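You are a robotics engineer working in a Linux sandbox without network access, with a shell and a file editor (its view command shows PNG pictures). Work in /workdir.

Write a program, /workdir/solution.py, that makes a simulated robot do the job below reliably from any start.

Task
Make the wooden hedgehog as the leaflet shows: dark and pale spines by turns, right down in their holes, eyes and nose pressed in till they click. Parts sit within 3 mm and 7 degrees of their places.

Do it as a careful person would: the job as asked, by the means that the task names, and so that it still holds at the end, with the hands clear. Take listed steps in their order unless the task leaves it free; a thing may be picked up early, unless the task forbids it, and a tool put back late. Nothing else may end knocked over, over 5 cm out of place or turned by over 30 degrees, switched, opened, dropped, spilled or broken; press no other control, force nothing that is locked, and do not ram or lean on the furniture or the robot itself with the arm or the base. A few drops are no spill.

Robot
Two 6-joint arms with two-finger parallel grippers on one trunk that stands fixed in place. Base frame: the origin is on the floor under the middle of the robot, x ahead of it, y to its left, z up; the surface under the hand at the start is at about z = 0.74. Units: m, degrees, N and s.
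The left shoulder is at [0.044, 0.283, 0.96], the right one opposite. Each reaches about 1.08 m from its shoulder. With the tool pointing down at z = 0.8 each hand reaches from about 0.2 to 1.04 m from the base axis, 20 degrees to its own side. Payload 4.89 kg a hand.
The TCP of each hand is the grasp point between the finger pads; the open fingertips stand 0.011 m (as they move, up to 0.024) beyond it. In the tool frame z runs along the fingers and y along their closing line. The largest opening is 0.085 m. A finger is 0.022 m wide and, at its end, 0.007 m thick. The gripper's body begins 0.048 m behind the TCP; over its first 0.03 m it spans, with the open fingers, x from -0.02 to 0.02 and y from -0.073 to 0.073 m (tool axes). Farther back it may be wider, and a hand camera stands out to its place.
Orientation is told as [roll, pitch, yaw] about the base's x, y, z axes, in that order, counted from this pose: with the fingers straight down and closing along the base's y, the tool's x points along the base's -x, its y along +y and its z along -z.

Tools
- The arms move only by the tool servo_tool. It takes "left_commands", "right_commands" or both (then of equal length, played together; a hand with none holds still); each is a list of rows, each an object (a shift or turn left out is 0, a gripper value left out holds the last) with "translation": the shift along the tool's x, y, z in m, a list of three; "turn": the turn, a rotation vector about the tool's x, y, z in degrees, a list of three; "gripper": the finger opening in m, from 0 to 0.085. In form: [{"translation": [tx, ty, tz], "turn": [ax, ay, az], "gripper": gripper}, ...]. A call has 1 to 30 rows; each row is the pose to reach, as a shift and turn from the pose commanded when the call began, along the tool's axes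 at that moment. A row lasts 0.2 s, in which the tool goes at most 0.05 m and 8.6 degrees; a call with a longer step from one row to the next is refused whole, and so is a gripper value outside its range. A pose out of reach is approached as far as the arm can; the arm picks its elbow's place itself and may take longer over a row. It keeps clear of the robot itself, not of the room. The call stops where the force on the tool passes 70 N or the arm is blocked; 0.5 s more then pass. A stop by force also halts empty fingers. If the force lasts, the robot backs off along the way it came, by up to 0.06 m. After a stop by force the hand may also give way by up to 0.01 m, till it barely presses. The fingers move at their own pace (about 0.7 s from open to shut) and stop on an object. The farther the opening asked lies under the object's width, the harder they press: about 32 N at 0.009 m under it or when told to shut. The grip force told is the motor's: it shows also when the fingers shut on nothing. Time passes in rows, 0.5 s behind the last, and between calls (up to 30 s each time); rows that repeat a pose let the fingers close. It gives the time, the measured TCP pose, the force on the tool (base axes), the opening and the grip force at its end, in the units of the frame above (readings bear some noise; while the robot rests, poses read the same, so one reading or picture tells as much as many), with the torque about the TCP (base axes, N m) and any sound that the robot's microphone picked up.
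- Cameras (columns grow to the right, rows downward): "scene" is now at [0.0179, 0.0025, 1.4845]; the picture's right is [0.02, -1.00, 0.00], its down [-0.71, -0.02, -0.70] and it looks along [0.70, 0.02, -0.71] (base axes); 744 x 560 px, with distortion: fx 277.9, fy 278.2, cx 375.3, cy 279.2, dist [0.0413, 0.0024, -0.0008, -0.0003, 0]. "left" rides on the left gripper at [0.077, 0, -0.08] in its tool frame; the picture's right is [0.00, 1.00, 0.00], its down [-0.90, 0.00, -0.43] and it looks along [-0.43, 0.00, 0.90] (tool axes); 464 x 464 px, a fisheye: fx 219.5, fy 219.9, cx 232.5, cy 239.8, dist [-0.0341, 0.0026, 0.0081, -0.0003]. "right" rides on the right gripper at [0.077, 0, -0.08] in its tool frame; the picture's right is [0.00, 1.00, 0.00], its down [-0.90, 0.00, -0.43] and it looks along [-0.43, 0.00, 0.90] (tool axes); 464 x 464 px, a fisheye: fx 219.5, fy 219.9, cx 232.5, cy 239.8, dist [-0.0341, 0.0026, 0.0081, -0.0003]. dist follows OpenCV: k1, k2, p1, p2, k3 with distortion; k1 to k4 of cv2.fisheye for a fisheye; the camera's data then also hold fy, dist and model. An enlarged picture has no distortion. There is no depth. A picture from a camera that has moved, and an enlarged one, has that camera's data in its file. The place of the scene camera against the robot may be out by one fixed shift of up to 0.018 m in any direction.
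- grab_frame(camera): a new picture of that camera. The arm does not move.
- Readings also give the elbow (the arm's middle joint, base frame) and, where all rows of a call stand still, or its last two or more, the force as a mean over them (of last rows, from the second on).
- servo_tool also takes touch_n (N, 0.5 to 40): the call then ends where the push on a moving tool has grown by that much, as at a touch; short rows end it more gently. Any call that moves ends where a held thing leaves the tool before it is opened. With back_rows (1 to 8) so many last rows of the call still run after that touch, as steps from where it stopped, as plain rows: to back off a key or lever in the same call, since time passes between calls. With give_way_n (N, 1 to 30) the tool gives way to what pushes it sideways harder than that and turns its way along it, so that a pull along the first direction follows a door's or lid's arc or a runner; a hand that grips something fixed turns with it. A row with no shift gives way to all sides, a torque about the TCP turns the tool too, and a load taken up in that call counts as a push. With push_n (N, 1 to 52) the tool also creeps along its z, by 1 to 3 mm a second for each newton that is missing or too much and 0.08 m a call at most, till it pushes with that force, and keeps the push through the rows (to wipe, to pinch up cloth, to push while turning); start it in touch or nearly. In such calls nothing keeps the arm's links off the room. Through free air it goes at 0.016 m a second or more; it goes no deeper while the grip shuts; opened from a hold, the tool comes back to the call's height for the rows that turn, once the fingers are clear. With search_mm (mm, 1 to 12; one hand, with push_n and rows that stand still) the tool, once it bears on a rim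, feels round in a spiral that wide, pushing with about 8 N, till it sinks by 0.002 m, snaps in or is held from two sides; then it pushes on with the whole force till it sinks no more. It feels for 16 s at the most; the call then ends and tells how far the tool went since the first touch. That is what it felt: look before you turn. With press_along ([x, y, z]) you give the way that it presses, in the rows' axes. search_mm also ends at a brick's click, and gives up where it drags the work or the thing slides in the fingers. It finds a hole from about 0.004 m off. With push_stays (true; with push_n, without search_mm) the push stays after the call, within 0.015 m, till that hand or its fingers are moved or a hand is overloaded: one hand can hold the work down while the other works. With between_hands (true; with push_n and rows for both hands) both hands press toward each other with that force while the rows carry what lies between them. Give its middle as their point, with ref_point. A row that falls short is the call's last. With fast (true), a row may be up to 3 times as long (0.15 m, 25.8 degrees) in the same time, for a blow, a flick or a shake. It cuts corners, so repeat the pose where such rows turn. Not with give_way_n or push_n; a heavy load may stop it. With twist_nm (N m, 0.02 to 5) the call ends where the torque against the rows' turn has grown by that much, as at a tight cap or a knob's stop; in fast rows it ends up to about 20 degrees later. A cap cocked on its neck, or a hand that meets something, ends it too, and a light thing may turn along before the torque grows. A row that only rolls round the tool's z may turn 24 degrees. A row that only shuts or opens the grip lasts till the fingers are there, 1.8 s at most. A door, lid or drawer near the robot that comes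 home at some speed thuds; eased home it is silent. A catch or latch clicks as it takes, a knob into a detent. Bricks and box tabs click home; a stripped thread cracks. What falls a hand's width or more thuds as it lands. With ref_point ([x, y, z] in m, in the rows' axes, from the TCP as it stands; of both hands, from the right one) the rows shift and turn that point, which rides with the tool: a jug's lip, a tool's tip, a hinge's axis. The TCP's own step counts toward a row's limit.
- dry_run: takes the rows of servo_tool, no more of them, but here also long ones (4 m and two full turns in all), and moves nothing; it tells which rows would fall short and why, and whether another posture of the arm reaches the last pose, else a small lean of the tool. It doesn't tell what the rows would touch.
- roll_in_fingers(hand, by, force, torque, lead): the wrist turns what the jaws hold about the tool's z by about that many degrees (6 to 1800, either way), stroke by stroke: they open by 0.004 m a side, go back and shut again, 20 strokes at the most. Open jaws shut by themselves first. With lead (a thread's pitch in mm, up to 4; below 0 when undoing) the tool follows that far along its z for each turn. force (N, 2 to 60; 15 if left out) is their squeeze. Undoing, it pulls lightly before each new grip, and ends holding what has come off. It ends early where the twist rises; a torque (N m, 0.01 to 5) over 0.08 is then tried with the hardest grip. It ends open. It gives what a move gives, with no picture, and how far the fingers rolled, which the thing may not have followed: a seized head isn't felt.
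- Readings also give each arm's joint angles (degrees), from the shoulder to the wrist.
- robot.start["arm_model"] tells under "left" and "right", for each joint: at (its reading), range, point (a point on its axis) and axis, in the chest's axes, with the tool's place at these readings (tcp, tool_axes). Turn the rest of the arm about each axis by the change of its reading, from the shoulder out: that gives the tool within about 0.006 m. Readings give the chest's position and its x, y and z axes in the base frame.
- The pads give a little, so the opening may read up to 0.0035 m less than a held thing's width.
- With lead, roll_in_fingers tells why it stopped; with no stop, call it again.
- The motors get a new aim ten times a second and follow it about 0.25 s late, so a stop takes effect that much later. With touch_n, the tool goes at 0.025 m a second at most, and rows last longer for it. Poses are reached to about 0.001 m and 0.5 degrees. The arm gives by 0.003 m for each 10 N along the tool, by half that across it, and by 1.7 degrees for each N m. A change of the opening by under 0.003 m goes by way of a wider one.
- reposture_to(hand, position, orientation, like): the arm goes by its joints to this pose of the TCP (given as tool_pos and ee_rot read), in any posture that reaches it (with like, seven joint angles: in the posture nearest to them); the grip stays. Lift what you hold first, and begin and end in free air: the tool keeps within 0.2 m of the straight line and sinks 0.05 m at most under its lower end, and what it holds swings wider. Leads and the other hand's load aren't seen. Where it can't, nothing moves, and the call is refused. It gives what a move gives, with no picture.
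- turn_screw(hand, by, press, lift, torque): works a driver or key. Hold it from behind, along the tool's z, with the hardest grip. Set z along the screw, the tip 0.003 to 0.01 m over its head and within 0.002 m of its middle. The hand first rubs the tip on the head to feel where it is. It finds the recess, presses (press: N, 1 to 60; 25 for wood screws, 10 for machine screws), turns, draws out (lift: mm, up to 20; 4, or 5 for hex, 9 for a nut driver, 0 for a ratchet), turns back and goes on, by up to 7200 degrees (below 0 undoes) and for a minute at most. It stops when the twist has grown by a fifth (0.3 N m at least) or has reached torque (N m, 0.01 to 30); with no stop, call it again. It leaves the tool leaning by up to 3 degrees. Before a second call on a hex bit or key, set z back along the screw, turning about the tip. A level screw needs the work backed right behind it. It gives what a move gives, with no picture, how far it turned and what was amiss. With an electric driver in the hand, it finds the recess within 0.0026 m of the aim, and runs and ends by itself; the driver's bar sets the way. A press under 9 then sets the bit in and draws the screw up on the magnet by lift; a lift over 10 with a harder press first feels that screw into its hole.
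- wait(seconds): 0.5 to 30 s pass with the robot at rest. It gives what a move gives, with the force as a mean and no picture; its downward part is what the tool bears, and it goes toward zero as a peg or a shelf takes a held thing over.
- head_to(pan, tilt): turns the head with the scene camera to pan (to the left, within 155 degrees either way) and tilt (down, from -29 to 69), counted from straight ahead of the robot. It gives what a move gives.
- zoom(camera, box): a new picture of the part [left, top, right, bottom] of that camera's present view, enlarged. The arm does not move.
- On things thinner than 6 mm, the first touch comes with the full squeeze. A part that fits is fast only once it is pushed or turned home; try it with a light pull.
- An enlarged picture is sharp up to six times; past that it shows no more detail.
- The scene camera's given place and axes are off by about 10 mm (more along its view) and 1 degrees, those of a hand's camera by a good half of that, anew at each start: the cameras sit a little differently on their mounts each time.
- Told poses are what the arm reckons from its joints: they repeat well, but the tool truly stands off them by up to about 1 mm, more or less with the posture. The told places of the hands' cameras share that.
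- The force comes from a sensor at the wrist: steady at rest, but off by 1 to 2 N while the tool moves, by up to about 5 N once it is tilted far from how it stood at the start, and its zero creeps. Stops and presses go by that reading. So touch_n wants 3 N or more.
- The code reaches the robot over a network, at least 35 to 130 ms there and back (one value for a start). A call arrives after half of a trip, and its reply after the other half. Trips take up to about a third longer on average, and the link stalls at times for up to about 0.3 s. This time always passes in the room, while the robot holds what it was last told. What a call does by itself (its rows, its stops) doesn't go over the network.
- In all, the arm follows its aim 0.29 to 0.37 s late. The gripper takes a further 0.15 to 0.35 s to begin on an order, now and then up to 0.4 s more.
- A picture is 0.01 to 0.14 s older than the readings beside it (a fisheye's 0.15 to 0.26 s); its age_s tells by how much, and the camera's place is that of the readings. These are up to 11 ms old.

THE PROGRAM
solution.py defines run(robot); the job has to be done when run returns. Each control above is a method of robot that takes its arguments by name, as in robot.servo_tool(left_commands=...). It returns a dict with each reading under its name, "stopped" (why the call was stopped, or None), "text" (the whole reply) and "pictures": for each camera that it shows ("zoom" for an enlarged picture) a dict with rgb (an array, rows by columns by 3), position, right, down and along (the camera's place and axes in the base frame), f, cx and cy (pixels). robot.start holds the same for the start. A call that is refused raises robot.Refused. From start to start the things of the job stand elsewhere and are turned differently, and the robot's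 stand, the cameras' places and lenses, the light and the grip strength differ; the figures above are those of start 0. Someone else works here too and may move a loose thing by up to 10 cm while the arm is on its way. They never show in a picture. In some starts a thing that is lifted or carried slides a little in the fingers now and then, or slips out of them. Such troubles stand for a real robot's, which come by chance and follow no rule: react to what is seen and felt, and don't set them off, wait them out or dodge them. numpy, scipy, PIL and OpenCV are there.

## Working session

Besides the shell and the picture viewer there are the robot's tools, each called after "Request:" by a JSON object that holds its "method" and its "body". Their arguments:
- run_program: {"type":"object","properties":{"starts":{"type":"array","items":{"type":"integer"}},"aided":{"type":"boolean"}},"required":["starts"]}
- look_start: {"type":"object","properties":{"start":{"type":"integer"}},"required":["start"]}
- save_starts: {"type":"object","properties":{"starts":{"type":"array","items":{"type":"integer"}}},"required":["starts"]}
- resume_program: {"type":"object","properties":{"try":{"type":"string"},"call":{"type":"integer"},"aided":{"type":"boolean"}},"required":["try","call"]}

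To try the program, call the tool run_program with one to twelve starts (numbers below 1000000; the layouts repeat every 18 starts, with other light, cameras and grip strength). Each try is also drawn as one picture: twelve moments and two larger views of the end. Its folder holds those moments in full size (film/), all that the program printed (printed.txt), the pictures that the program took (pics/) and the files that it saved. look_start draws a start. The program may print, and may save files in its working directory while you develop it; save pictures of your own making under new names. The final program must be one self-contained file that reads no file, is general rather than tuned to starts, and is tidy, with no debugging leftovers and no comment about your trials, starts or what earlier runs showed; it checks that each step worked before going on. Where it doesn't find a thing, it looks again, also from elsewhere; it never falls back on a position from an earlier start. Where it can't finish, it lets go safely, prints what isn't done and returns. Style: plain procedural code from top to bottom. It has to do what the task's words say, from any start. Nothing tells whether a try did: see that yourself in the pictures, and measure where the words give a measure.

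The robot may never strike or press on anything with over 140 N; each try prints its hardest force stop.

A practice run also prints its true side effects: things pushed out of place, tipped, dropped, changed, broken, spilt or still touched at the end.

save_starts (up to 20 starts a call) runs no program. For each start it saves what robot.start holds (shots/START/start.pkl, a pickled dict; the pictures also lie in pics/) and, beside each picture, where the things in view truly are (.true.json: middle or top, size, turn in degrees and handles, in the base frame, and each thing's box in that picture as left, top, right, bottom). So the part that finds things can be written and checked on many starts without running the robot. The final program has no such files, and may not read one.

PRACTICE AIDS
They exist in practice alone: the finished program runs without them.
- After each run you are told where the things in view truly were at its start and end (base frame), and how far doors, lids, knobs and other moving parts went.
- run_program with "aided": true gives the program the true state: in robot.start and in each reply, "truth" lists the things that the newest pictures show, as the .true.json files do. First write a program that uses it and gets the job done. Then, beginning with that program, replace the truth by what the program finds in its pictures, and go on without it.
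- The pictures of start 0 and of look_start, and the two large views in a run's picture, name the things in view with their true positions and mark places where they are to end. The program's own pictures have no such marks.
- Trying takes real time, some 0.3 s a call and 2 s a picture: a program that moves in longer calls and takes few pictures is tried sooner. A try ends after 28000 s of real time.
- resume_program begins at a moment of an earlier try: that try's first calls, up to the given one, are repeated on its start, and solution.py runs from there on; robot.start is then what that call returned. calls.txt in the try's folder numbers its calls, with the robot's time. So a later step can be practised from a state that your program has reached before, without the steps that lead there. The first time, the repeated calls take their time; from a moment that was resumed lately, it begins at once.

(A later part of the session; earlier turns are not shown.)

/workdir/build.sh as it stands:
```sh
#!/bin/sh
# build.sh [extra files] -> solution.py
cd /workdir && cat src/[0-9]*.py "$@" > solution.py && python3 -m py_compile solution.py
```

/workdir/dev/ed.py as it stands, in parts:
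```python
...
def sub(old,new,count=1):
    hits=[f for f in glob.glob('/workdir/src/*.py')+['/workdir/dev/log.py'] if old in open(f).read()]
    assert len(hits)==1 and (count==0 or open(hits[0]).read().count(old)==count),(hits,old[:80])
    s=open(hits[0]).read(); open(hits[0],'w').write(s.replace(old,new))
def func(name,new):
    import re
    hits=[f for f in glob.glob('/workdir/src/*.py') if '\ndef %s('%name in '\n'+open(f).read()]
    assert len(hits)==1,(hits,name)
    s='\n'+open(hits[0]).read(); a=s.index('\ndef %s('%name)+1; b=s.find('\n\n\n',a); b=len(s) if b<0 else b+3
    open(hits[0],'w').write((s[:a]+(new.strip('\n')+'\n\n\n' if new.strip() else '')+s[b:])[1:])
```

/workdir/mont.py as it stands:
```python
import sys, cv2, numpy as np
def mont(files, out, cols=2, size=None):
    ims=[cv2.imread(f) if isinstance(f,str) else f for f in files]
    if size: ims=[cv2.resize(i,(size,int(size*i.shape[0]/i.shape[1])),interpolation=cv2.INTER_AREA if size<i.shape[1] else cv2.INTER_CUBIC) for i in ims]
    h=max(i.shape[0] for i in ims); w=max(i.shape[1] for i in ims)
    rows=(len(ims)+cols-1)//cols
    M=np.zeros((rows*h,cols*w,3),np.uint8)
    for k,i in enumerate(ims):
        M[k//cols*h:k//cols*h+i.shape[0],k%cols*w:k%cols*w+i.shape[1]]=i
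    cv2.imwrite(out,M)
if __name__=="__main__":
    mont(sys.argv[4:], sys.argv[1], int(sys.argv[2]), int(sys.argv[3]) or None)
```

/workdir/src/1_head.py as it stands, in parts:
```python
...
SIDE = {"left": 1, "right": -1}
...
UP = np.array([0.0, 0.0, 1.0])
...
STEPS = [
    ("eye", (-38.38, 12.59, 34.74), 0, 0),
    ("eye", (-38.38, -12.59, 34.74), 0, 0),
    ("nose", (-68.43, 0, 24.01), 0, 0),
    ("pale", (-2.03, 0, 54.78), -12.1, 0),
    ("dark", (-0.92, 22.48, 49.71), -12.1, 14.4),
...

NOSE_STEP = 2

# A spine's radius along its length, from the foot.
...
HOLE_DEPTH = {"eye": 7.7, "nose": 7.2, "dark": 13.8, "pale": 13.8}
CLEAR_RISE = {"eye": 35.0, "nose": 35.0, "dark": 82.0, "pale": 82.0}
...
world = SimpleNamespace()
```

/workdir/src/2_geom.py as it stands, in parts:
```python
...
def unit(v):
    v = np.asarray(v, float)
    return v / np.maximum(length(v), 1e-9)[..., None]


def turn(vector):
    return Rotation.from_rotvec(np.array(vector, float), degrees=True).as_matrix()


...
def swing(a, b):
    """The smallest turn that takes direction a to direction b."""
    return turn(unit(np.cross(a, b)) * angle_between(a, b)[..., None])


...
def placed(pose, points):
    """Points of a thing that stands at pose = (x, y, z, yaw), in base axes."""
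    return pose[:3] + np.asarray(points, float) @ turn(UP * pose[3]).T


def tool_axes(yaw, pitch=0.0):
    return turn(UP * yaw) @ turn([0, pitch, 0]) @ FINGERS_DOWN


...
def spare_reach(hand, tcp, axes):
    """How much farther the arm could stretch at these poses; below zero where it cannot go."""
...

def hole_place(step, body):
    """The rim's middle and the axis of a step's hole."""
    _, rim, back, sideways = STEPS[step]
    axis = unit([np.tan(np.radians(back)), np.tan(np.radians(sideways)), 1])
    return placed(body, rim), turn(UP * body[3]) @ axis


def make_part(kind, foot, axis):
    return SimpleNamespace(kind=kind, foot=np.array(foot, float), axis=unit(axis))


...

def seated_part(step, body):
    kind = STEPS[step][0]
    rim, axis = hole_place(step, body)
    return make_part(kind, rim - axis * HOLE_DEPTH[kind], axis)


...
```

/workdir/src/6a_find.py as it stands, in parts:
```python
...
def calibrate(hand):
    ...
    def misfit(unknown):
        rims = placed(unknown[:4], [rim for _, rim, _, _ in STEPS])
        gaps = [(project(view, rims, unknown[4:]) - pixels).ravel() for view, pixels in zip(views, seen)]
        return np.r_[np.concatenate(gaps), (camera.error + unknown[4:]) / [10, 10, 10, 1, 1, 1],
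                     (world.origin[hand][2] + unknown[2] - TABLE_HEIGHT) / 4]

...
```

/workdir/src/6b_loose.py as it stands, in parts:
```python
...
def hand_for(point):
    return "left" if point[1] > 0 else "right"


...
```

```bash
cd /workdir && cat src/6b_loose.py src/8_body.py src/9_run.py
```

```text
# ---------------------------------------------------------------- finding loose parts

def hand_for(point):
    return "left" if point[1] > 0 else "right"


def hand_near(point):
    """The hand that is nearer to a point at the moment."""
    return min(HANDS, key=lambda hand: length(tool_pose(hand)[0] - point))


def may_hold_a_part(points):
    """Which points are on the mat near the kit, and not on someone else's things."""
    kit = np.array([pose[:2] for pose in [*world.racks.values(), world.body]])
    near = length(points[..., None, :2] - kit).min(-1) < 300
    return near & (room_on_mat(points) > -20) & (look_up(world.foreign, map_cell(points)) == 0)


def bead_score(view, kind):
    """From 0 to 1, how much each pixel looks like the middle of such a bead that is not yet known."""
    radius = RADIUS[kind] * pixels_per_mm(view, view.target)
    if kind == "nose":
        likely = np.clip((view.warmth - 0.6) / 0.3, 0, 1)
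    else:
        around = cv2.morphologyEx(view.light, cv2.MORPH_CLOSE, np.ones((int(4 * radius),) * 2))
        likely = all_of((around - view.light) / 0.35, -view.light / 0.3, (view.warmth - 0.04) / 0.08,
                        (0.5 - view.warmth) / 0.12, (0.19 - view.yellow) / 0.1)
    likely = np.where(view.clear, likely, 0.5).astype(np.float32)
    discs = [disc(share * radius).astype(np.float32) for share in (0.85, 1.2, 1.7)]
    inner, middle, outer = (cv2.filter2D(likely, -1, kernel) for kernel in discs)
    score = (inner / discs[0].sum() - 1.5 * (outer - middle) / (discs[2].sum() - discs[1].sum())) * view.clear
    for part in known_parts():
        paint(view, score, part_shape(part)[1][0], 0)
    return score


def spot_beads(view, kind, least):
    """The places where a view seems to show a bead that is not yet known, the likeliest first."""
    score = bead_score(view, kind)
    places = []
    while score.max() > least:
        pixel = cv2.minMaxLoc(score)[3]
        cv2.circle(score, pixel, int(2 * RADIUS[kind] * pixels_per_mm(view, view.target)), 0, -1)
        places.append(on_plane(view, np.array(pixel), max(view.target[2], 10)))
    return [place for place in places if may_hold_a_part(place)]


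def all_of(*degrees):
    return np.clip(degrees, 0, 1).prod(0)


def spine_colour(view, kind):
    """From 0 to 1, how much each pixel looks like a spine of that wood that is not yet known."""
    if kind == "pale":
        likely = all_of((view.yellow - 0.55 * view.warmth - 0.06) / 0.08, (view.warmth - 0.15) / 0.1)
    else:
        on_body = np.zeros(view.light.shape, np.float32)
        paint(view, on_body, placed(world.body, body_cloud()), 1)
        likely = all_of((-view.light - 0.4) / (0.35 + 0.75 * on_body), (view.warmth - 0.3) / 0.15)
    likely = cv2.morphologyEx(likely.astype(np.float32), cv2.MORPH_CLOSE, disc(1.5 * pixels_per_mm(view, view.target)))
    likely[view.clear == 0] = UNSEEN
    for part in known_parts():
        paint(view, likely, np.concatenate([cloud for cloud, _ in part_shape(part)]), UNSEEN)
    return cv2.GaussianBlur(likely, (0, 0), 0.6 * pixels_per_mm(view, view.target))


def search_spine(views, kind):
    """The likeliest place of a stray spine in some views, and how likely it is (0 to 1).

    Many poses are tried at random; the best are kept and varied less and less."""
    stations = np.array([2, 9, 16, 23, 30, 38, 46, 54, 62, 69, 74])
    radii = np.interp(stations, *SPINE_PROFILE.T)
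    along = np.r_[np.tile(stations, 4), -2.5, SPINE_LENGTH + 2.5] - THICKEST_AT[kind]
    aside = np.r_[radii - 1.5, 1.5 - radii, radii + 1.5, -1.5 - radii, 0, 0]
    weights = np.r_[np.full(22, 1 / 22), np.full(24, -0.8 / 24)]
    colours = [spine_colour(view, kind) for view in views]
    pixels = np.argwhere(cv2.erode(colours[0], disc(2 * pixels_per_mm(views[0], views[0].target))) > 0.5)[:, ::-1]
    pixels = pixels[may_hold_a_part(on_plane(views[0], pixels, 6))]
    if not len(pixels):
        return None, 0.0
    chance = np.random.default_rng(0)
    heights = np.r_[np.full(8000, RADIUS[kind]), np.full(4000, RACK_HEIGHT + RADIUS[kind]), chance.uniform(6, 110, 12000)]
    middles = on_plane(views[0], chance.choice(pixels, len(heights)), heights)
    axes = chance.normal(size=middles.shape)
    axes[:12000, 2] = 0
    for spread in (4, 3, 2.5, 2, 1.5, 1, 0.7, 0):
        axes = unit(axes)
        lowest = middles[:, 2] + np.minimum(axes[:, 2] * along.min(), axes[:, 2] * along.max())
        scores = np.minimum(np.minimum(lowest, middles[:, 2] - 5), 0) / 20
        for view, likely in zip(views, colours):
            across = np.cross(axes, unit(middles - camera_of(view)[0]))
            points = middles[:, None] + axes[:, None] * along[:, None] + unit(across)[:, None] * aside[:, None]
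            side_on = np.minimum(length(across) / 0.6, 1)
            scores += side_on * (look_up(likely, project(view, points), UNSEEN) @ weights) / len(views)
        best = np.repeat(np.argsort(-scores)[:200], 20)
        middles = middles[best] + chance.normal(0, spread / 2, (len(best), 3))
        axes = axes[best] + chance.normal(0, spread / 40, (len(best), 3))
    return part_around(kind, middles[0], axes[0]), scores.max()


def look_twice(hand, point, radius):
    """Two close views of a point, from well apart, from where the least stands in front of it."""
    things = obstacles()
    towards = things[:, :3] - point
    choices = grid((0, -45, 45, -90, 90), (-15, 0, 15, 35))
    sights = np.array([-tool_axes(yaw, pitch) @ sight_line(15) for yaw, pitch in choices])
    along = sights @ towards.T
    gaps = np.sqrt(length(towards) ** 2 - along ** 2 + 1e-6) - things[:, 3]
    merit = np.where(along > 8, gaps, 99).min(1).clip(None, radius / 3) - abs(choices[:, 0]) / 60 + 5 * sights[:, 2]
    for _ in range(2):
        best = merit.argmax()
        yield look_at(hand, point, radius, 220, *choices[best])
        merit[angle_between(sights, sights[best]) < 24] = -99


def crossing(first, second):
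    """The point where two rays pass each other, and by how much they miss."""
    ranges = np.linalg.lstsq(np.c_[first[1], -second[1]], second[0] - first[0], rcond=None)[0]
    a, b = (place + direction * far for (place, direction), far in zip((first, second), ranges))
    return (a + b) / 2, length(a - b)


def floor_under(point):
    """The height of the mat or rack under a point."""
    within = [(abs((point - rack[:3]) @ turn(UP * rack[3]))[:2] < RACK_HALF).all() for rack in world.racks.values()]
    return RACK_HEIGHT * any(within)


def all_blockers(hand, skip_step=None):
    solids = [rack_balls(rack) for rack in world.racks.values()] + [body_balls(world.body, [])]
    return np.concatenate([blockers_for(hand, skip_step), np.concatenate(solids) + [0, 0, -3, 1]])


def inspect_bead(hand, kind, near):
    """Looks closely at what seemed to be a bead; gives its place, or None if it is none."""
    views, rays = [], []
    for view in look_twice(hand, near, 38):
        views.append(view)
        rays.append([ray_through(view, project(view, place)) for place in spot_beads(view, kind, 0.3)[:3]])
        if not rays[-1]:
            return None
    middle, miss = min((crossing(*pair) for pair in product(*rays)), key=lambda met: met[1] + length(met[0] - near) / 10)
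    if miss > 5 or not floor_under(middle) < middle[2] < 90:
        return None
    blockers = all_blockers(hand)
    bead, quality = fit_ball(views, part_around(kind, middle, UP), np.diag([1.5, 1.5, 3]), blockers)
    middle = middle_of(bead)
    if quality < 0.6:
        return None
    floor = floor_under(middle)
    if abs(middle[2] - floor - THICKEST_AT[kind]) < 3.5:
        return make_part(kind, np.r_[middle[:2], floor], UP)
    ways = ways_to_move(np.eye(3) * 0.3, [UP * 8])
    lying, stem, _ = max((fit_part(views, lying_part(kind, middle - UP * RADIUS[kind], heading), ways, 2, blockers)
                          for heading in ring(UP, 24)), key=lambda fit: fit[1])
    return at_rest(lying) if middle[2] < floor + RADIUS[kind] + 4.5 or stem > 0.7 else bead


def at_rest(part):
    """Sets a part that seems to lie on the mat or a rack right onto it."""
    for height in (0, RACK_HEIGHT):
        rest = lying_part(part.kind, np.r_[middle_of(part)[:2], height], unit(part.axis * [1, 1, 0]))
        if length(middle_of(rest) - middle_of(part)) < 4 and angle_between(rest.axis, part.axis) < 5:
            return rest
    return part


def inspect_spine(hand, kind, near):
    """Looks closely at what seemed to be a spine; gives its place, or None if it is none."""
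    views = list(look_twice(hand, near, 70))
    spine, score = search_spine(views, kind)
    if score < 0.35:
        return None
    ways = ways_to_move(np.eye(3) * 2, ring(spine.axis, 4)[:2] * 3)
    spine, _, quality = fit_part(views, spine, ways, 4, all_blockers(hand))
    return at_rest(spine) if quality > 0.55 else None


def notice_part(view, kind):
    """Looks closer at what seems to be a part not yet known; tells whether one was found."""
    if kind in SPINES:
        spine, score = search_spine([view], kind)
        places = [spine.foot + spine.axis * SPINE_LENGTH / 2] if score > 0.55 else []
    else:
        places = spot_beads(view, kind, 0.42)[:3]
    for near in places:
        part = (inspect_spine if kind in SPINES else inspect_bead)(hand_for(near), kind, near)
        if part and all(length(middle_of(part) - middle_of(other)) > 8 for other in known_parts()):
            world.parts.insert(0, part)
            return True
    return False


def is_missing(kind):
    return sum(part.kind == kind for part in known_parts()) + world.given_up.count(kind) < COUNT[kind]


def search_views(near):
    """Views all over the kit's part of the mat, from a point outward: from above, then aslant."""
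    middle = np.mean(list(world.racks.values()), axis=0)
    spots = grid(middle[0] + np.array([-90, 40]), middle[1] + np.arange(-2, 3) * 135, [0])
    spots = [near * [1, 1, 0]] + sorted(spots, key=lambda spot: length(spot - near))
    rounds = [(spots[:5], 0, 10), (spots[:3], 70, -15), (spots[:3], -70, -15), (spots[5:], 0, 10), (spots[1:], 0, -15)]
    for some, yaw, pitch in rounds:
        for spot in some:
            yield look_at(hand_for(spot), spot, 125, 300, yaw, pitch, 12)


def find_missing(kind):
    """Searches till all parts of a kind are known, or gives up those that are nowhere to be seen."""
    if is_missing(kind):
        find_body(hand_near(world.body[:3]))
        for view in search_views(world.last_seen[kind]):
            while notice_part(view, kind):
                if not is_missing(kind):
                    return
    while is_missing(kind):
        world.given_up.append(kind)


def survey():
    """Finds the body, the racks and the beads; tells whether the work can begin."""
    wide = {}
    for hand in HANDS:
        if not any(find_body(hand) and calibrate(hand) for _ in range(3)):
            return False
        world.calibrated.add(hand)
        wide[hand] = next((view for view in wide_views(hand) if find_rack(hand, view)), None)
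    if len(world.racks) < 2:
        return False
    map_table(wide.values())
    for kind, hands in (("nose", HANDS[::-1]), ("eye", HANDS)):
        for hand in hands:
            while is_missing(kind) and notice_part(wide[hand], kind):
                pass
    world.last_seen = dict.fromkeys(COUNT, world.body[:3])
    return True


# ---------------------------------------------------------------- bringing the body within reach
# The body is too wide and smooth for the fingers, so it is led by its nose. It then moves like a
# barrow: along its own length, or round the place where its weight rests.

RESTING_POINT = np.array([30.0, 0.0, 0.0])
NOSE_OPENING = 2 * RADIUS["nose"] + PICK_GAP
STROKES = {"left": (0, 10), "right": (0, -10), "ahead": (-12, 0), "back": (12, 0)}


def reach_for_holes(body):
    """The least reach that the arms have to spare at the spine holes that are still empty."""
    spare = 100.0
    for step, (kind, *_) in enumerate(STEPS):
        if kind in SPINES and step not in world.filled:
            rim, axis = hole_place(step, body)
            stock = [part.foot for part in world.parts if part.kind == kind] or [rim]
            hand = hand_for(stock[0])
            axes = swing(UP, axis) @ tool_axes(-20 * SIDE[hand])
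            spare = min(spare, spare_reach(hand, rim + axis * (40 + CLEAR_RISE[kind]), axes))
    return spare


def after_stroke(body, stroke):
    along, about = STROKES[stroke]
    rest = placed(body, RESTING_POINT + [along, 0, 0])
    return np.r_[rest - turn(UP * (body[3] + about)) @ RESTING_POINT, body[3] + about]


def nose_grips():
    """Tool poses that hold the nose from both sides, in the body's axes, each with its room."""
    origin = np.zeros(4)
    nose = middle_of(seated_part(NOSE_STEP, origin))
    choices = grid((0, 180), (-20, -10, 0, 10, 20), (-10, 0, 10), (-6, 6))
    axes = np.array([turn([roll, pitch, 0]) @ tool_axes(yaw) for yaw, pitch, roll, _ in choices])
    tcp = nose - np.array([a @ [offset, 0, FINGERTIP - 4.5] for a, offset in zip(axes, choices[:, 3])])
    room = clearance(tcp, axes, NOSE_OPENING, body_balls(origin, set(world.filled) - {NOSE_STEP}))
    good = room > min(0.5, room.max() - 0.5)
    return tcp[good], axes[good], room[good]


def grips_at(body, grips):
    return placed(body, grips[0]), turn(UP * body[3]) @ grips[1]


def plan_drag(grips):
    """The cheapest strokes that bring the body to where its holes are easiest to reach."""
    blocked = np.zeros((len(MAP_XS), len(MAP_YS)), np.uint8)
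    for ball in surroundings():
        cv2.circle(blocked, tuple(int(v) for v in np.rint(map_cell(ball))), 1, 1, -1)
    cells = grid(MAP_XS, MAP_YS).reshape(*blocked.shape, 2)
    room = np.minimum(cv2.distanceTransform(1 - blocked, cv2.DIST_L2, 5) * MAP_PITCH, room_on_mat(cells) + 15)
    outline = body_extreme(ring(UP, 24))
    outline = np.concatenate([outline, (outline + np.roll(outline, 1, axis=0)) / 2])

    def room_at(body):
        return min(look_up(room, map_cell(placed(body, outline))).min(), 10)

    queue, visited, best = [(0.0, [], world.body)], set(), (-np.inf, [])
    while queue and len(visited) < 6000:
        cost, strokes, body = heapq.heappop(queue)
        key = (*np.rint(np.r_[placed(body, RESTING_POINT)[:2] / 12, wrap(body[3] - world.body[3]) / 10]), *strokes[-1:])
        if key in visited:
            continue
        visited.add(key)
        spare = reach_for_holes(body)
        if spare > 15:
            return strokes
        best = max(best, (spare - cost / 2, strokes))
        for stroke in STROKES:
            following = after_stroke(body, stroke)
            if (room_at(following) >= room_at(body) - 0.5
                    and max(spare_reach(hand, *grips_at(following, grips)).max() for hand in HANDS) > 25):
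                heapq.heappush(queue, (cost + (1 if strokes[-1:] == [stroke] else 7), strokes + [stroke], following))
    return best[1]


def drag_body(strokes, grips):
    """Leads the body through the first of these strokes, as many as one grip allows."""
    count = next((index for index, stroke in enumerate(strokes) if stroke != strokes[0]), len(strokes))
    bodies = [world.body]
    for stroke in strokes[:min(count, 4 if strokes[0] == "back" else 10)]:
        bodies.append(after_stroke(bodies[-1], stroke))
    tcp, axes = map(np.array, zip(*(grips_at(body, grips) for body in bodies)))
    room = np.array([clearance(*pose, NOSE_OPENING, surroundings()) for pose in zip(tcp, axes)])
    choices = []
    for hand in HANDS:
        spare = spare_reach(hand, tcp + 25 * UP, axes)
        lasting = np.cumprod((spare > 8) & (room > 2), axis=0).sum(0)
        merit = (10 * lasting + np.minimum(spare.min(0), 40) / 20 + np.minimum(grips[2], 2)
                 - angle_between(grips[1][:, :, 2], -UP) / 15 - abs(wrist_yaw(hand, axes)).max(0) / 100)
        choices.append((merit.max(), hand, merit.argmax(), lasting[merit.argmax()]))
    _, hand, grip, lasting = max(choices)
    if lasting < 2:
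        return False
    travel(hand, tcp[0, grip] + 28 * UP, axes[0, grip], opening=NOSE_OPENING)
    if not track_body([take_view(hand, placed(world.body, [-30, 0, 30]), 70)]):
        return True
    place, aim = (poses[grip] for poses in grips_at(world.body * [1, 1, 0, 1], grips))
    if not move(hand, [(place + 20 * UP, aim), (place, aim)], step=4, touch=6):
        set_fingers(hand, 0)
        if abs(opening_of(hand) - 2 * RADIUS["nose"]) < 2.5:
            move(hand, list(zip(tcp[1:lasting, grip] + place - tcp[0, grip], axes[1:lasting, grip])), step=5, touch=12)
        set_fingers(hand, NOSE_OPENING)
    shift(hand, 30 * UP, step=15)
    return True


def bring_within_reach():
    """Slides and turns the body till the arms reach all its holes, looking again after each stroke."""
    dragged = False
    for _ in range(12):
        if NOSE_STEP not in world.filled or reach_for_holes(world.body) > -15:
            break
        grips = nose_grips()
        strokes = plan_drag(grips)
        if not strokes or not drag_body(strokes, grips):
            break
        dragged = True
        find_body(hand_near(world.body[:3]))
    if dragged:
        press_home(NOSE_STEP)


# ---------------------------------------------------------------- the job

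def fill_hole(step):
    """Gets a step's part into its hole, whatever befalls it on the way; tells whether it is in."""
    kind = STEPS[step][0]
    for _ in range(10):
        find_missing(kind)
        if kind in SPINES:
            bring_within_reach()
        entry = entry_place(step)
        for part in world.parts:
            if part.kind == kind and length(middle_of(part) - middle_of(entry)) < 5:
                forget(part)
                return True
        plan = plan_toward(entry)
        if plan is None:
            return False
        if not pick_up(plan):
            continue
        if is_lying(plan.target):
            lay_down(plan.hand, plan.put.tcp, plan.put.axes)
        elif plan.target is not entry:
            stand_up(plan.hand, plan.target)
        elif insert(plan.hand, step) and is_in_hole(plan.hand, step):
            return True
        set_aside(plan.hand)
    return False


def build():
    """Takes the leaflet's steps that are still open, in their order."""
    for step, (kind, *_) in enumerate(STEPS):
        if step not in world.filled and fill_hole(step):
            world.filled.append(step)
            if kind not in SPINES:
                world.not_home.add(step)
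        if step in world.not_home and (press_home(step) or press_home(step)):
            world.not_home.remove(step)


def check_work():
    """Looks at the hedgehog from all round, and opens again the steps whose parts are gone or stand out."""
    hand = hand_near(world.body[:3])
    find_body(hand)
    views = [look_at(hand, placed(world.body, [0, 0, 55]), 115, 260, yaw, pitch) for yaw, pitch in CHECKING_VIEWS]
    track_body(views)
    for step in list(world.filled):
        excess = standing_out(views, step)
        if excess is None and not is_in_hole(hand, step):
            world.filled.remove(step)
            world.not_home.discard(step)
        elif excess is not None and excess > 2:
            world.not_home.add(step)


def begin(robot):
    world.__dict__.update(
        robot=robot, reading=robot.start, clicks=0, calibrated=set(), held=dict.fromkeys(HANDS),
        origin={hand: UP * TABLE_HEIGHT for hand in HANDS}, aim={hand: SimpleNamespace() for hand in HANDS},
        body=None, racks={}, parts=[], clutter=np.zeros((0, 4)), last_seen={}, given_up=[], filled=[], not_home=set())
    world.camera = {hand: read_mount(hand) for hand in HANDS}
    for hand in HANDS:
        note_aim(hand, *tool_pose(hand), 1)


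def report():
    faults = [f"step {step + 1} ({kind}) is " + ("not pressed home" if step in world.filled else "not in its hole")
              for step, (kind, *_) in enumerate(STEPS) if step not in world.filled or step in world.not_home]
    print("Not done: " + "; ".join(faults) if faults else "The hedgehog is built.")


def run(robot):
    begin(robot)
    if survey():
        for _ in range(3):
            world.given_up.clear()
            build()
            check_work()
            if len(world.filled) == len(STEPS) and not world.not_home:
                break
    else:
        print("The body and the two racks could not be found.")
    for hand in HANDS:
        wait_at(hand, parking_pose(hand))
    report()
```

```bash
cd /workdir && cat src/7_hand.py dev/log.py dev/ed.py dev/brief.sh
```

```text
# ---------------------------------------------------------------- handling parts

def forget(part):
    world.parts = [other for other in world.parts if other is not part]
    world.last_seen[part.kind] = middle_of(part)


def still_holds(hand):
    """Whether the fingers still have their part; notes where it was lost if not."""
    if world.held[hand] and opening_of(hand) < 2.5:
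        world.last_seen[world.held[hand].kind] = tool_pose(hand)[0]
        world.held[hand] = None
    return world.held[hand] is not None


def second_look(hand, part):
    """A part's place as seen from just above it, or None if it is not there."""
    view = take_view(hand, middle_of(part) + part.axis * (10 if part.kind in SPINES else 0), 45 if part.kind in SPINES else 20)
    blockers = blockers_for(hand, skip_part=part)
    if part.kind not in SPINES:
        found, quality = fit_ball([view], part, np.eye(3)[:2] * 1.5, blockers)
    elif is_lying(part):
        found, _, quality = fit_part([view], part, ways_to_move(np.eye(3)[:2] * 1.5, [UP * 2]), 4, blockers)
    else:
        ways = ways_to_move(np.eye(3)[:2] * 0.8, np.eye(3)[:2] * 2.5)
        found, _, quality = fit_part([view], part, ways, 5, blockers, pivot=part.foot + 8 * part.axis)
    return found if quality > 0.45 else None


def pick_up(plan):
    """Takes up the plan's part; tells whether the hand holds it."""
    hand, part, grasp, kind = plan.hand, plan.part, plan.grasp, plan.part.kind
    out = way_out(part)
    reach = plan.axes @ middle_of(grasp)
    hover = 62 if kind in SPINES and not is_lying(part) else 30
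    if travel(hand, middle_of(part) - reach + out * hover, plan.axes, opening=pick_opening(grasp)):
        return False
    found = second_look(hand, part)
    forget(part)
    if found is None:
        return False
    tcp = middle_of(found) - reach
    if not move(hand, [(tcp + out * (hover - 6), plan.axes), (tcp, plan.axes)], step=5, touch=6):
        set_fingers(hand, 0)
    if not min(grip_width(grasp), 2 * RADIUS[kind]) - 2.5 < opening_of(hand) < grip_width(grasp) + 2:
        set_fingers(hand, pick_opening(grasp))
        shift(hand, out * hover, step=15)
        return False
    held = in_tool(found, *tool_pose(hand))
    middle, axis = middle_of(held), held.axis
    middle[1] = middle_of(grasp)[1]
    if kind in SPINES:
        axis[1] = grasp.axis[1]
    world.held[hand] = part_around(kind, middle, axis)
    tcp, axes = aimed_pose(hand)
    move(hand, [(tcp + out * rise, axes) for rise in (3, 9, 18, 30, CLEAR_RISE[kind] + 8)], step=25)
    return still_holds(hand)


def side_views(hand, point):
    """The watching hand's view of a point over the body, set true by how it sees the body."""
    other = OTHER[hand]
    if not is_at(other, watching_pose(other)):
        return []
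    middle = placed(world.body, [0, 0, 30])
    reference = take_view(other, middle, 90)
    blot_out(reference, hand)
    ways = ways_to_move(camera=np.diag([0.5, 0.5, 1, 0.25, 0.25, 0.15]))
    motion, pieces = fit_shape([reference], body_shape(world.body), middle, ways, (6, 2, 1), blockers_for(hand))
    if share_on_edges(pieces) < 0.55:
        return []
    view = take_view(other, point, 30)
    view.nudge = motion[6:]
    blot_out(view, hand)
    return [view]


def look_at_load(hand, from_the_side=False):
    """Measures how the part lies in the fingers now; tells whether it could be made out."""
    tcp, axes = tool_pose(hand)
    part = in_room(world.held[hand], tcp, axes)
    x, y, z = axes.T
    if part.kind in SPINES:
        views = [take_view(hand, part.foot + part.axis * 44, 40)]
        ways = ways_to_move([x * 1.0, y * 0.5, part.axis * 2.5], [np.cross(y, part.axis) * 2.5, y * 2.5])
    else:
        views = [take_view(hand, middle_of(part), 18)]
        ways = ways_to_move([x * 0.7, y * 0.5, z * 0.7], [np.cross(y, part.axis) * 3, y * 4])
    found, tenon, head = fit_part(views, part, ways, 4, np.zeros((0, 4)))
    if from_the_side:
        views += side_views(hand, found.foot)
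        found, tenon, head = fit_part(views, found, ways, 3, blockers_for(hand, load=False))
    if max(tenon, head) > 0.4:
        world.held[hand] = in_tool(found, tcp, axes)
    return max(tenon, head) > 0.4


def track_body(views):
    """Renews the body's pose; tells whether it still lies about as it did."""
    body, quality, _ = fit_body(views, world.body * [1, 1, 0, 1], 2, 0.5)
    if quality > 0.6:
        world.body = body
    return quality > 0.6


def lined_up(hand, foot, axis):
    """The tool pose, nearest to the present one, that gives the held part this foot and axis."""
    axes = aimed_pose(hand)[1]
    axes = swing(axes @ world.held[hand].axis, axis) @ axes
    return foot - axes @ world.held[hand].foot, axes


def lower_into(hand, rim, axis, depth):
    """Lowers the held part into a hole, feeling its way; tells whether it got that deep."""
    free = force_on(hand)
    to_bottom = world.held[hand].kind in SPINES

    def sink(*depths):
        move(hand, [lined_up(hand, rim - axis * d, axis) for d in depths], step=4, touch=14)
        sunk = (rim - in_room(world.held[hand], *tool_pose(hand)).foot) @ axis
        return sunk, (force_on(hand) - free) @ axis

    sunk, push = sink(-12, -3, -1.5, 0, 1.5, 3, BEAD_ENTRY)
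    if push > (3.5 if to_bottom else 2.5):
        return False
    if not to_bottom:
        return True
    for beyond in (2.5, 4.5, 6.5):
        sunk, push = sink(depth + beyond - 3, depth + beyond)
        if push > 4:
            return sunk > depth - 2.5
    return False


def let_go(hand, out):
    held = in_room(world.held[hand], *tool_pose(hand))
    set_fingers(hand, release_opening(world.held[hand]))
    world.held[hand] = None
    world.last_seen[held.kind] = middle_of(held)
    tcp, axes = aimed_pose(hand)
    move(hand, [(tcp + out * rise, axes) for rise in (4, 12, 0.8 * CLEAR_RISE[held.kind])], step=20)


def carry_over(hand, place):
    """Brings the held part over a place; gives the tool's pose for putting it there, or None."""
    held = world.held[hand]
    pose = best_pose(hand, held, place, release_opening(held), obstacles())
    if pose.merit < 0:
        return None
    stopped = travel(hand, pose.tcp + way_out(place) * CLEAR_RISE[held.kind], pose.axes)
    return pose if still_holds(hand) and not stopped else None


def stand_up(hand, place):
    """Stands the held spine in a rack's slot, or the held bead on the mat; tells whether it did."""
    depth = SLOT_DEPTH if place.kind in SPINES else 0
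    rim = place.foot + UP * depth
    pose = carry_over(hand, place)
    if pose is None:
        return False
    for aside in (0, 1.5, -1.5, 3, -3):
        move(hand, [lined_up(hand, rim + UP * 19, UP)], step=20)
        if not still_holds(hand):
            return False
        look_at_load(hand)
        if not depth:
            move(hand, [lined_up(hand, rim + UP * rise, UP) for rise in (4, 2, 1, 0, -1)], step=4, touch=4)
        if not depth or lower_into(hand, rim + np.cross(pose.axes[:, 1], UP) * aside, UP, depth):
            let_go(hand, UP)
            world.parts.insert(0, place)
            return True
    shift(hand, UP * 60, step=15)
    return False


def lay_down(hand, tcp, axes):
    """Lowers the hand toward a pose till its part or its fingers touch the mat, and lets go."""
    travel(hand, tcp + UP * 15, axes)
    if still_holds(hand):
        move(hand, [(tcp - UP * (REST_GAP + 0.5), axes)], step=2.5, touch=4)
        let_go(hand, UP)


def set_aside(hand):
    """Frees the hand of whatever it still holds, standing it up if it can."""
    if still_holds(hand):
        for place in standing_places(world.held[hand].kind)[:2]:
            if stand_up(hand, place) or not still_holds(hand):
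                return
        spot = max(free_spots(), key=lambda spot: min(spare_reach(hand, spot + 100 * UP, FINGERS_DOWN), 20))
        load = part_balls(world.held[hand])
        lay_down(hand, spot + UP * (max((load[:, 2] + load[:, 3]).max(), FINGERTIP + 1) + REST_GAP), FINGERS_DOWN)


def looking_height(hand, rim, axis):
    """The least height over a hole at which no spine hides the held part's foot from the other hand."""
    tcp, axes = tool_pose(OTHER[hand])
    camera = tcp + axes @ world.camera[OTHER[hand]].place
    spines = blockers_for(hand, load=False) + [0, 0, 0, 2]
    for height in (19, 28, 37, 46):
        if not hidden(camera, (rim + axis * (height + 4))[None], spines)[0]:
            break
    return height


def insert(hand, step):
    """Puts the held part into a step's hole and lets go; tells whether it did."""
    kind = STEPS[step][0]
    asides = iter((0, 0, 1.3, -1.3, 2.5, -2.5, 0))
    for _ in range(7):
        pose = carry_over(hand, entry_place(step))
        if pose is None:
            return False
        if not track_body([take_view(hand, placed(world.body, [0, 0, 30]), 95)]):
            if not find_body(hand) or not still_holds(hand):
                return False
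            continue
        rim, axis = hole_place(step, world.body)
        move(hand, [lined_up(hand, rim + axis * looking_height(hand, rim, axis), axis)], step=20)
        if not still_holds(hand):
            return False
        if track_body([take_view(hand, rim, 60)]) and look_at_load(hand, from_the_side=True):
            rim, axis = hole_place(step, world.body)
            if lower_into(hand, rim + np.cross(pose.axes[:, 1], axis) * next(asides), axis, HOLE_DEPTH[kind]):
                let_go(hand, axis)
                return True
        shift(hand, axis * ((pose.tcp - tool_pose(hand)[0]) @ axis + CLEAR_RISE[kind]), step=15)
        if not still_holds(hand):
            return False
    return False


def standing_out(views, step):
    """How far a step's part stands out of its seat; None if it is not seen in its hole."""
    seat = seated_part(step, world.body)
    blockers = all_blockers(views[0].hand, step)
    across = ring(seat.axis, 4)[:2]
    if seat.kind in SPINES:
        ways = ways_to_move([*across * 0.3, seat.axis * 3], across * 2.5)
        found, _, quality = fit_part(views, seat, ways, 5, blockers, pivot=seat.foot + 8 * seat.axis)
    else:
        found, quality = fit_ball(views, seat, np.array([*across * 0.2, seat.axis * 2.5]), blockers)
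    return (found.foot - seat.foot) @ seat.axis if quality > 0.6 else None


def is_in_hole(hand, step):
    """Looks whether a step's part stands in its hole: from where the hand is, then from elsewhere."""
    middle = middle_of(seated_part(step, world.body))
    for view in chain([take_view(hand, middle, 55)], look_twice(hand, middle, 65)):
        track_body([view])
        if standing_out([view], step) is not None:
            return True
    return False


def press_home(step):
    """Presses on a part with the shut fingertips; tells whether it clicked or would go no deeper."""
    seat = seated_part(step, world.body)
    things = obstacles(without_step=step)
    bite, along = (0, SPINE_LENGTH - THICKEST_AT[seat.kind]) if seat.kind in SPINES else (-RADIUS[seat.kind], 0)
    choices = [(best_pose(hand, make_grasp(seat.kind, lean, offset, bite, along=along), seat, 0, things), hand,
                lean / 5 + abs(offset) / 5 + 3 * (hand != hand_near(seat.foot)))
               for hand, lean, offset in product(HANDS, (0, 10, 20), (-4, 0, 4))]
    pose, hand, _ = max(choices, key=lambda choice: choice[0].merit - choice[2])
    if pose.merit < 0 or travel(hand, pose.tcp + seat.axis * 22, pose.axes, opening=20):
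        return False
    if not track_body([take_view(hand, middle_of(seat), 70)]):
        find_body(hand)
        return False
    tcp = pose.tcp + seated_part(step, world.body).foot - seat.foot
    set_fingers(hand, 0)
    clicks, free = world.clicks, force_on(hand)
    for first, last in ((8, -5), (-6, -9)):
        move(hand, [(tcp + seat.axis * rise, pose.axes) for rise in range(first, last - 1, -1)], step=5, touch=25)
        if world.clicks > clicks:
            break
    firm = (force_on(hand) - free) @ seat.axis > 10 and (tool_pose(hand)[0] - tcp) @ seat.axis < 0.5
    shift(hand, seat.axis * 35, step=15)
    return world.clicks > clicks or firm



# ======== development logging ========
import pickle, time, traceback, copy, inspect as _insp
np.set_printoptions(precision=1, suppress=True, linewidth=200)
DEV = SimpleNamespace(views=[], truth=None, t0=time.time(), n=0, depth=0)

def _f(v):
    if isinstance(v, SimpleNamespace):
        if hasattr(v, "rgb"): return "v%d" % v.id
        if hasattr(v, "put"): return "%s %s -> %s g%s %s m%.1f" % (v.hand, _f(v.part), _f(v.target), _f(v.grasp), _f(v.axes), v.merit)
        if hasattr(v, "foot"): return "%s%s%s" % (v.kind, _f(middle_of(v)), _f(np.degrees(np.arcsin(v.axis[:2]))))
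        return "{" + " ".join("%s=%s" % (k, _f(x)) for k, x in v.__dict__.items()) + "}"
    if isinstance(v, np.ndarray):
        if v.shape == (3, 3): return "R" + _f(Rotation.from_matrix(v @ FINGERS_DOWN).as_euler("xyz", degrees=True))
        return "[" + " ".join("%.1f" % x for x in v) + "]" if v.ndim == 1 and v.size < 13 else "."
    if isinstance(v, (float, np.floating)): return "%.2f" % v
    if isinstance(v, (list, tuple)): return "(" + ",".join(_f(x) for x in v[:8]) + ")"
    return str(v)[:70]

def say(*a):
    with open("log.txt", "a") as f:
        print("%4.0f" % world.reading["time"], " " * DEV.depth, *[x if isinstance(x, str) else _f(x) for x in a], file=f)

def _trace(name, enter=False):
    if name not in globals(): return
    fn = globals()[name]
    def w(*a, **k):
        if enter: say(">" + name, *a)
        DEV.depth += 1
        try: r = fn(*a, **k)
        finally: DEV.depth -= 1
        say(name, *(() if enter else a), "->", r)
        return r
    globals()[name] = w

def _truth(name, near=None):
    T = [t for t in DEV.truth or [] if name in t["name"]]
    out = [np.r_[np.array(t["centre"]) * 1000 - [0, 0, 740], t.get("yaw", 0), t.get("tilt", 0)] for t in T]
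    return out if near is None or not out else min(out, key=lambda o: length(o[:3] - near))

_make_view = make_view
def make_view(hand, picture, target):
    v = _make_view(hand, picture, target)
    v.id = len(DEV.views)
    state = copy.deepcopy({k: x for k, x in world.__dict__.items() if k not in ("robot", "reading", "camera", "clutter")})
    state["clutter"] = world.clutter
    state["reading"] = {k: x for k, x in world.reading.items() if k not in ("pictures", "arm_model", "truth")}
    state["camera"] = {h: SimpleNamespace(error=c.error.copy(), mat_colour=c.mat_colour, place=c.place, axes=c.axes) for h, c in world.camera.items()}
    DEV.views.append(dict(hand=hand, target=target, picture=dict(picture), state=state, truth=DEV.truth, dots=[], tag=[f.function for f in _insp.stack()[2:7] if f.function not in ("w", "look_at")][0]))
    return v

_fit_shape = fit_shape
def fit_shape(views, shape, pivot, ways, reaches, blockers, solid=False):
    m, p = _fit_shape(views, shape, pivot, ways, reaches, blockers, solid)
    for v in views:
        dots = []
        for cloud, _ in shape:
            c = moved(cloud, pivot, m)
            dots.append(project(v, contour(project(v, c, m[6:]), c, 6)[0], m[6:]))
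        DEV.views[v.id]["dots"].append((np.concatenate(dots).astype(np.float32), share_on_edges(p), pivot))
    return m, p

_NAMES = {"dark": "walnut", "pale": "maple", "eye": "eye", "nose": "nose"}
def _fit_logged(fn):
    def w(views, part, *a, **k):
        r = fn(views, part, *a, **k)
        if _insp.stack()[1].function not in ("<genexpr>", "<listcomp>"):
            c = r[0].foot + r[0].axis * {"eye": 10, "nose": 12.5}.get(part.kind, 38.25)
            t = _truth(_NAMES[part.kind], c)
            say(fn.__name__, views, r, "by", r[0].foot - part.foot, *(("ERR", c - t[:3], "tilt %.0f/%.0f" % (angle_between(r[0].axis, UP), t[4])) if len(t) else ()))
        return r
    return w
fit_part, fit_ball = _fit_logged(fit_part), _fit_logged(fit_ball)

_fit_body = fit_body
def fit_body(views, *a, **k):
    r = _fit_body(views, *a, **k)
    say("fit_body", views, "->", r[:2], *_truth("body"))
    return r

_move = move
def move(hand, stops, **k):
    r = _move(hand, stops, **k)
    p, R = tool_pose(hand)
    e, a = p - stops[-1][0], length(turn_vector(R.T @ stops[-1][1]))
    extra = [l for l in world.reading["text"].split("\n") if "reach" in l or "heard" in l]
    if r or k.get("touch") or length(e) > 2.5 or extra or DEV.verbose:
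        say("move", hand, p, R, "off", e, a, "F", np.array(world.reading[hand + "_ft_force"]), "w", opening_of(hand), (r or "")[:60], " ".join(extra)[:100])
    return r
DEV.verbose = False

_set_fingers = set_fingers
def set_fingers(hand, opening):
    _set_fingers(hand, opening)
    say("fingers", opening, "->", opening_of(hand), "F", np.array(world.reading[hand + "_ft_force"]), world.reading[hand + "_grasp_force"], " ".join(l for l in world.reading["text"].split("\n") if "heard" in l))

for _n in "calibrate find_rack inspect_bead inspect_spine pick_up insert press_home drag_body fill_hole check_work stand_up lay_down sweep".split(): _trace(_n, True)
for _n in "feel_crown find_body plan_drag look_at_load search_spine is_in_hole standing_out".split(): _trace(_n)

_servo = servo
DEV.drop, DEV.rng = 0.0, None
def servo(hand, rows, **options):
    if DEV.rng is None: DEV.rng = np.random.default_rng(int(world.robot.start["pictures"]["left"]["rgb"].sum()) + DEV.seed)
    if world.held[hand] and not options and len(rows) > 3 and DEV.rng.random() < DEV.drop * len(rows) / 25:
        k = DEV.rng.integers(len(rows) - 2); w = opening_of(hand)
        _servo(hand, [dict(r, gripper=min(w + 9, 85) / 1000) if i >= k else r for i, r in enumerate(rows[:k + 3])])
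        _servo(hand, [{"gripper": 0}])
        say("INJECTED DROP")
        return "the held thing left the tool"
    return _servo(hand, rows, **options)
DEV.seed = 0

class _Spy:
    def __init__(self, robot): self._r = robot
    def __getattr__(self, n):
        f = getattr(self._r, n)
        if n != "zoom": return f
        def z(**k):
            r = f(**k); DEV.truth = r.get("truth"); return r
        return z

_run = run
def run(robot):
    try:
        _run(_Spy(robot))
    except Exception:
        print(traceback.format_exc())
    pickle.dump(DEV.views, open("log.pkl", "wb"))
    say("cams", *[world.camera[h].error for h in HANDS], *world.origin.values())
    print("END filled", len(world.filled), "views", len(DEV.views), "robot %.0fs real %.0fs" % (world.reading["time"], time.time() - DEV.t0))
import glob
def sub(old,new,count=1):
    hits=[f for f in glob.glob('/workdir/src/*.py')+['/workdir/dev/log.py'] if old in open(f).read()]
    assert len(hits)==1 and (count==0 or open(hits[0]).read().count(old)==count),(hits,old[:80])
    s=open(hits[0]).read(); open(hits[0],'w').write(s.replace(old,new))
def func(name,new):
    import re
    hits=[f for f in glob.glob('/workdir/src/*.py') if '\ndef %s('%name in '\n'+open(f).read()]
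    assert len(hits)==1,(hits,name)
    s='\n'+open(hits[0]).read(); a=s.index('\ndef %s('%name)+1; b=s.find('\n\n\n',a); b=len(s) if b<0 else b+3
    open(hits[0],'w').write((s[:a]+(new.strip('\n')+'\n\n\n' if new.strip() else '')+s[b:])[1:])
#!/bin/sh
# brief.sh RUN : the unusual lines of a log
grep -v -E "fit_body|fit_part|fit_ball| move (left|right)|fingers|>pick_up|>insert|>press_home|>fill_hole|>calibrate|>find_rack|>drag_body|>inspect|standing_out|(look_at_load|is_in_hole|insert|pick_up|find_rack|calibrate|find_body|drag_body|fill_hole|press_home).*True" /workdir/runs/$1/log.txt | cut -c1-${2:-130}
```

```bash
cd /workdir && cat > /tmp/e.py <<'EOF'
exec(open('/workdir/dev/ed.py').read())
sub('''NOSE_STEP = 2
''','''KINDS = [kind for kind, *_ in STEPS]
RIMS = np.array([rim for _, rim, *_ in STEPS])
HOLE_SLOPES = np.array([(*np.tan(np.radians(lean)), 1) for _, _, *lean in STEPS])
NOSE_STEP = KINDS.index("nose")
''')
sub('''
]

KINDS''','''
]
KINDS''')
func('hole_place','''
def hole_place(step, body):
    """The rim's middle and the axis of a step's hole."""
    return placed(body, RIMS[step]), unit(HOLE_SLOPES[step]) @ turn(UP * body[3]).T
''')
func('seated_part','''
def seated_part(step, body):
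    rim, axis = hole_place(step, body)
    return make_part(KINDS[step], rim - axis * HOLE_DEPTH[KINDS[step]], axis)
''')
sub('[rim for _, rim, _, _ in STEPS]','RIMS',0)
sub('''    for step, (kind, *_) in enumerate(STEPS):
        if step not in world.filled:
            rim, axis''','''    for step, kind in enumerate(KINDS):
        if step not in world.filled:
            rim, axis''')
sub('''    kind = STEPS[step][0]
    asides''','''    kind = KINDS[step]
    asides''')
sub('kind = STEPS[step][0]','kind = KINDS[step]')
func('reach_for_holes','''
def reach_for_holes(body):
    """The least reach that the arms have to spare at the spine holes that are still empty."""
    spare = 100.0
    for kind, rack in world.racks.items():
        hand = hand_for(rack)
        steps = [step for step in range(len(STEPS)) if KINDS[step] == kind and step not in world.filled]
        if steps:
            rims, outs = hole_place(steps, body)
            axes = swing(UP, outs) @ tool_axes(-20 * SIDE[hand])
            spare = min(spare, spare_reach(hand, rims + outs * (40 + CLEAR_RISE[kind]), axes).min())
    return spare
''')
sub('for step, (kind, *_) in enumerate(STEPS)','for step, kind in enumerate(KINDS)',0)
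EOF
python3 /tmp/e.py && ./build.sh && cat dev/mc.py && cat dev/off.py
```

```text
exec(open('/workdir/dev/off.py').read())
LAY=[(754,-83,164,740,155),(812,41,-85,790,205),(721,-44,66,740,105),(773,-95,3,740,105),(722,9,173,740,155),(757,55,88,790,205),(790,-19,34,790,155),(757,12,-160,790,155),(835,-15,-84,790,155),(772,-41,-79,740,105),(716,-21,-100,740,155),(723,4,-32,740,155),(744,11,6,740,155),(831,-107,-111,790,105),(718,4,132,740,155),(741,53,26,740,155),(791,66,13,790,155),(802,-78,-156,790,105)]
def setup(s):
    bx,by,yaw,x0,y0=LAY[s]
    world.body=np.array([bx,by,0,yaw],float); world.racks={'dark':np.array([x0+18,y0+20,0,0.]),'pale':np.array([x0+18,y0+20-370,0,0.])}
    world.parts=[make_part(k,placed(r,sl),UP) for k,r in world.racks.items() for sl in RACK_SLOTS]
    d=np.array([x0-740,y0-155,0,0])
    world.clutter=BASE['clutter']+d; world.mat_from=BASE['mat_from']+d[:2]; world.mat_to=BASE['mat_to']+d[:2]; world.filled=[]
BASE=runlog('016_start0')[30]['state']
import time,sys,pickle,glob,os
sys.path.insert(0,'/workdir')
from mont import mont
for f in sorted(glob.glob('/workdir/src/[0-9]*.py')): exec(compile(open(f).read(),f,'exec'))
np.set_printoptions(precision=2,suppress=True,linewidth=200)
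def reset():
    world.origin={h:UP*740 for h in HANDS}; world.camera={h:SimpleNamespace(error=np.zeros(6),mat_colour=np.log([118,144,126])) for h in HANDS}
    world.filled=[];world.parts=[];world.racks={};world.held={h:None for h in HANDS};world.clutter=np.zeros((0,4))
reset()
def oldview(z):
    world.reading=z['read']; return make_view(z['hand'],z)
def draw(view,shape,col=(0,255,255),im=None,k=1):
    if im is None: im=cv2.resize((view.rgb[:,:,::-1]*(0.6+0.4*view.clear[...,None])).astype(np.uint8),None,fx=k,fy=k,interpolation=cv2.INTER_CUBIC)
    for cloud,_ in shape:
        p,n=contour(project(view,cloud),cloud,5)
        for u in project(view,p): cv2.circle(im,tuple(int(v*16) for v in (u+.5)*k-.5),10,col,-1,cv2.LINE_AA,4)
    return im
_cache={}
def runlog(run):
    if run not in _cache:
        if len(_cache)>1: _cache.clear()
        _cache[run]=pickle.load(open(sorted(glob.glob('/workdir/runs/%s*/log.pkl'%run))[0],'rb'))
    return _cache[run]
def view(run,i):
    import copy
    z=runlog(run)[i]; world.__dict__.update(copy.deepcopy(z['state']))
    for c in world.camera.values(): c.__dict__.setdefault('mat_colour',np.log([118,144,126]))
    v=make_view(z['hand'],z['picture'],z.get('target'))
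    if v.target is None: v.target=view_middle(v)
    if isinstance(world.racks,list): world.racks=dict(zip(SPINES,world.racks))
    v.id=i; v.truth=z['truth']; return v
def tr(v,name):
    return [np.r_[np.array(t['centre'])*1000-[0,0,740],t.get('yaw',0),t.get('tilt',0)] for t in v.truth or [] if name in t['name']]
def crop(v,p,r,shape=(),size=300):
    c=project(v,p); h=r*pixels_per_mm(v,p); k=size/2/h
    M=np.array([[k,0,size/2-k*c[0]],[0,k,size/2-k*c[1]]])
    im=cv2.warpAffine(v.rgb[:,:,::-1].astype(np.uint8),M,(size,size),flags=cv2.INTER_CUBIC)
    for cloud,_ in shape:
        q,n=contour(project(v,cloud),cloud,5)
        for u in project(v,q): cv2.circle(im,tuple(int(x*16) for x in M@np.r_[u,1]),8,(0,255,255),-1,cv2.LINE_AA,4)
    return im
```

```bash
cd /workdir && grep -n "KINDS\|RIMS\|STEPS\[" src/*.py | cut -c1-150 && ./build.sh && echo ok
```

```text
src/1_head.py:65:KINDS = [kind for kind, *_ in STEPS]
src/1_head.py:66:RIMS = np.array([rim for _, rim, *_ in STEPS])
src/1_head.py:68:NOSE_STEP = KINDS.index("nose")
src/2_geom.py:78:    return placed(body, RIMS[step]), unit(HOLE_SLOPES[step]) @ turn(UP * body[3]).T
src/2_geom.py:101:    return make_part(KINDS[step], rim - axis * HOLE_DEPTH[KINDS[step]], axis)
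src/5_see.py:247:    for step, kind in enumerate(KINDS):
src/6a_find.py:70:        rims = placed(unknown[:4], RIMS)
src/6a_find.py:85:        seen.append(project(views[-1], placed(body, RIMS)))
src/7_hand.py:208:    kind = KINDS[step]
src/8_body.py:15:        steps = [step for step in range(len(STEPS)) if KINDS[step] == kind and step not in world.filled]
src/9_run.py:5:    kind = KINDS[step]
src/9_run.py:32:    for step, kind in enumerate(KINDS):
src/9_run.py:68:              for step, kind in enumerate(KINDS) if step not in world.filled or step in world.not_home]
ok
```

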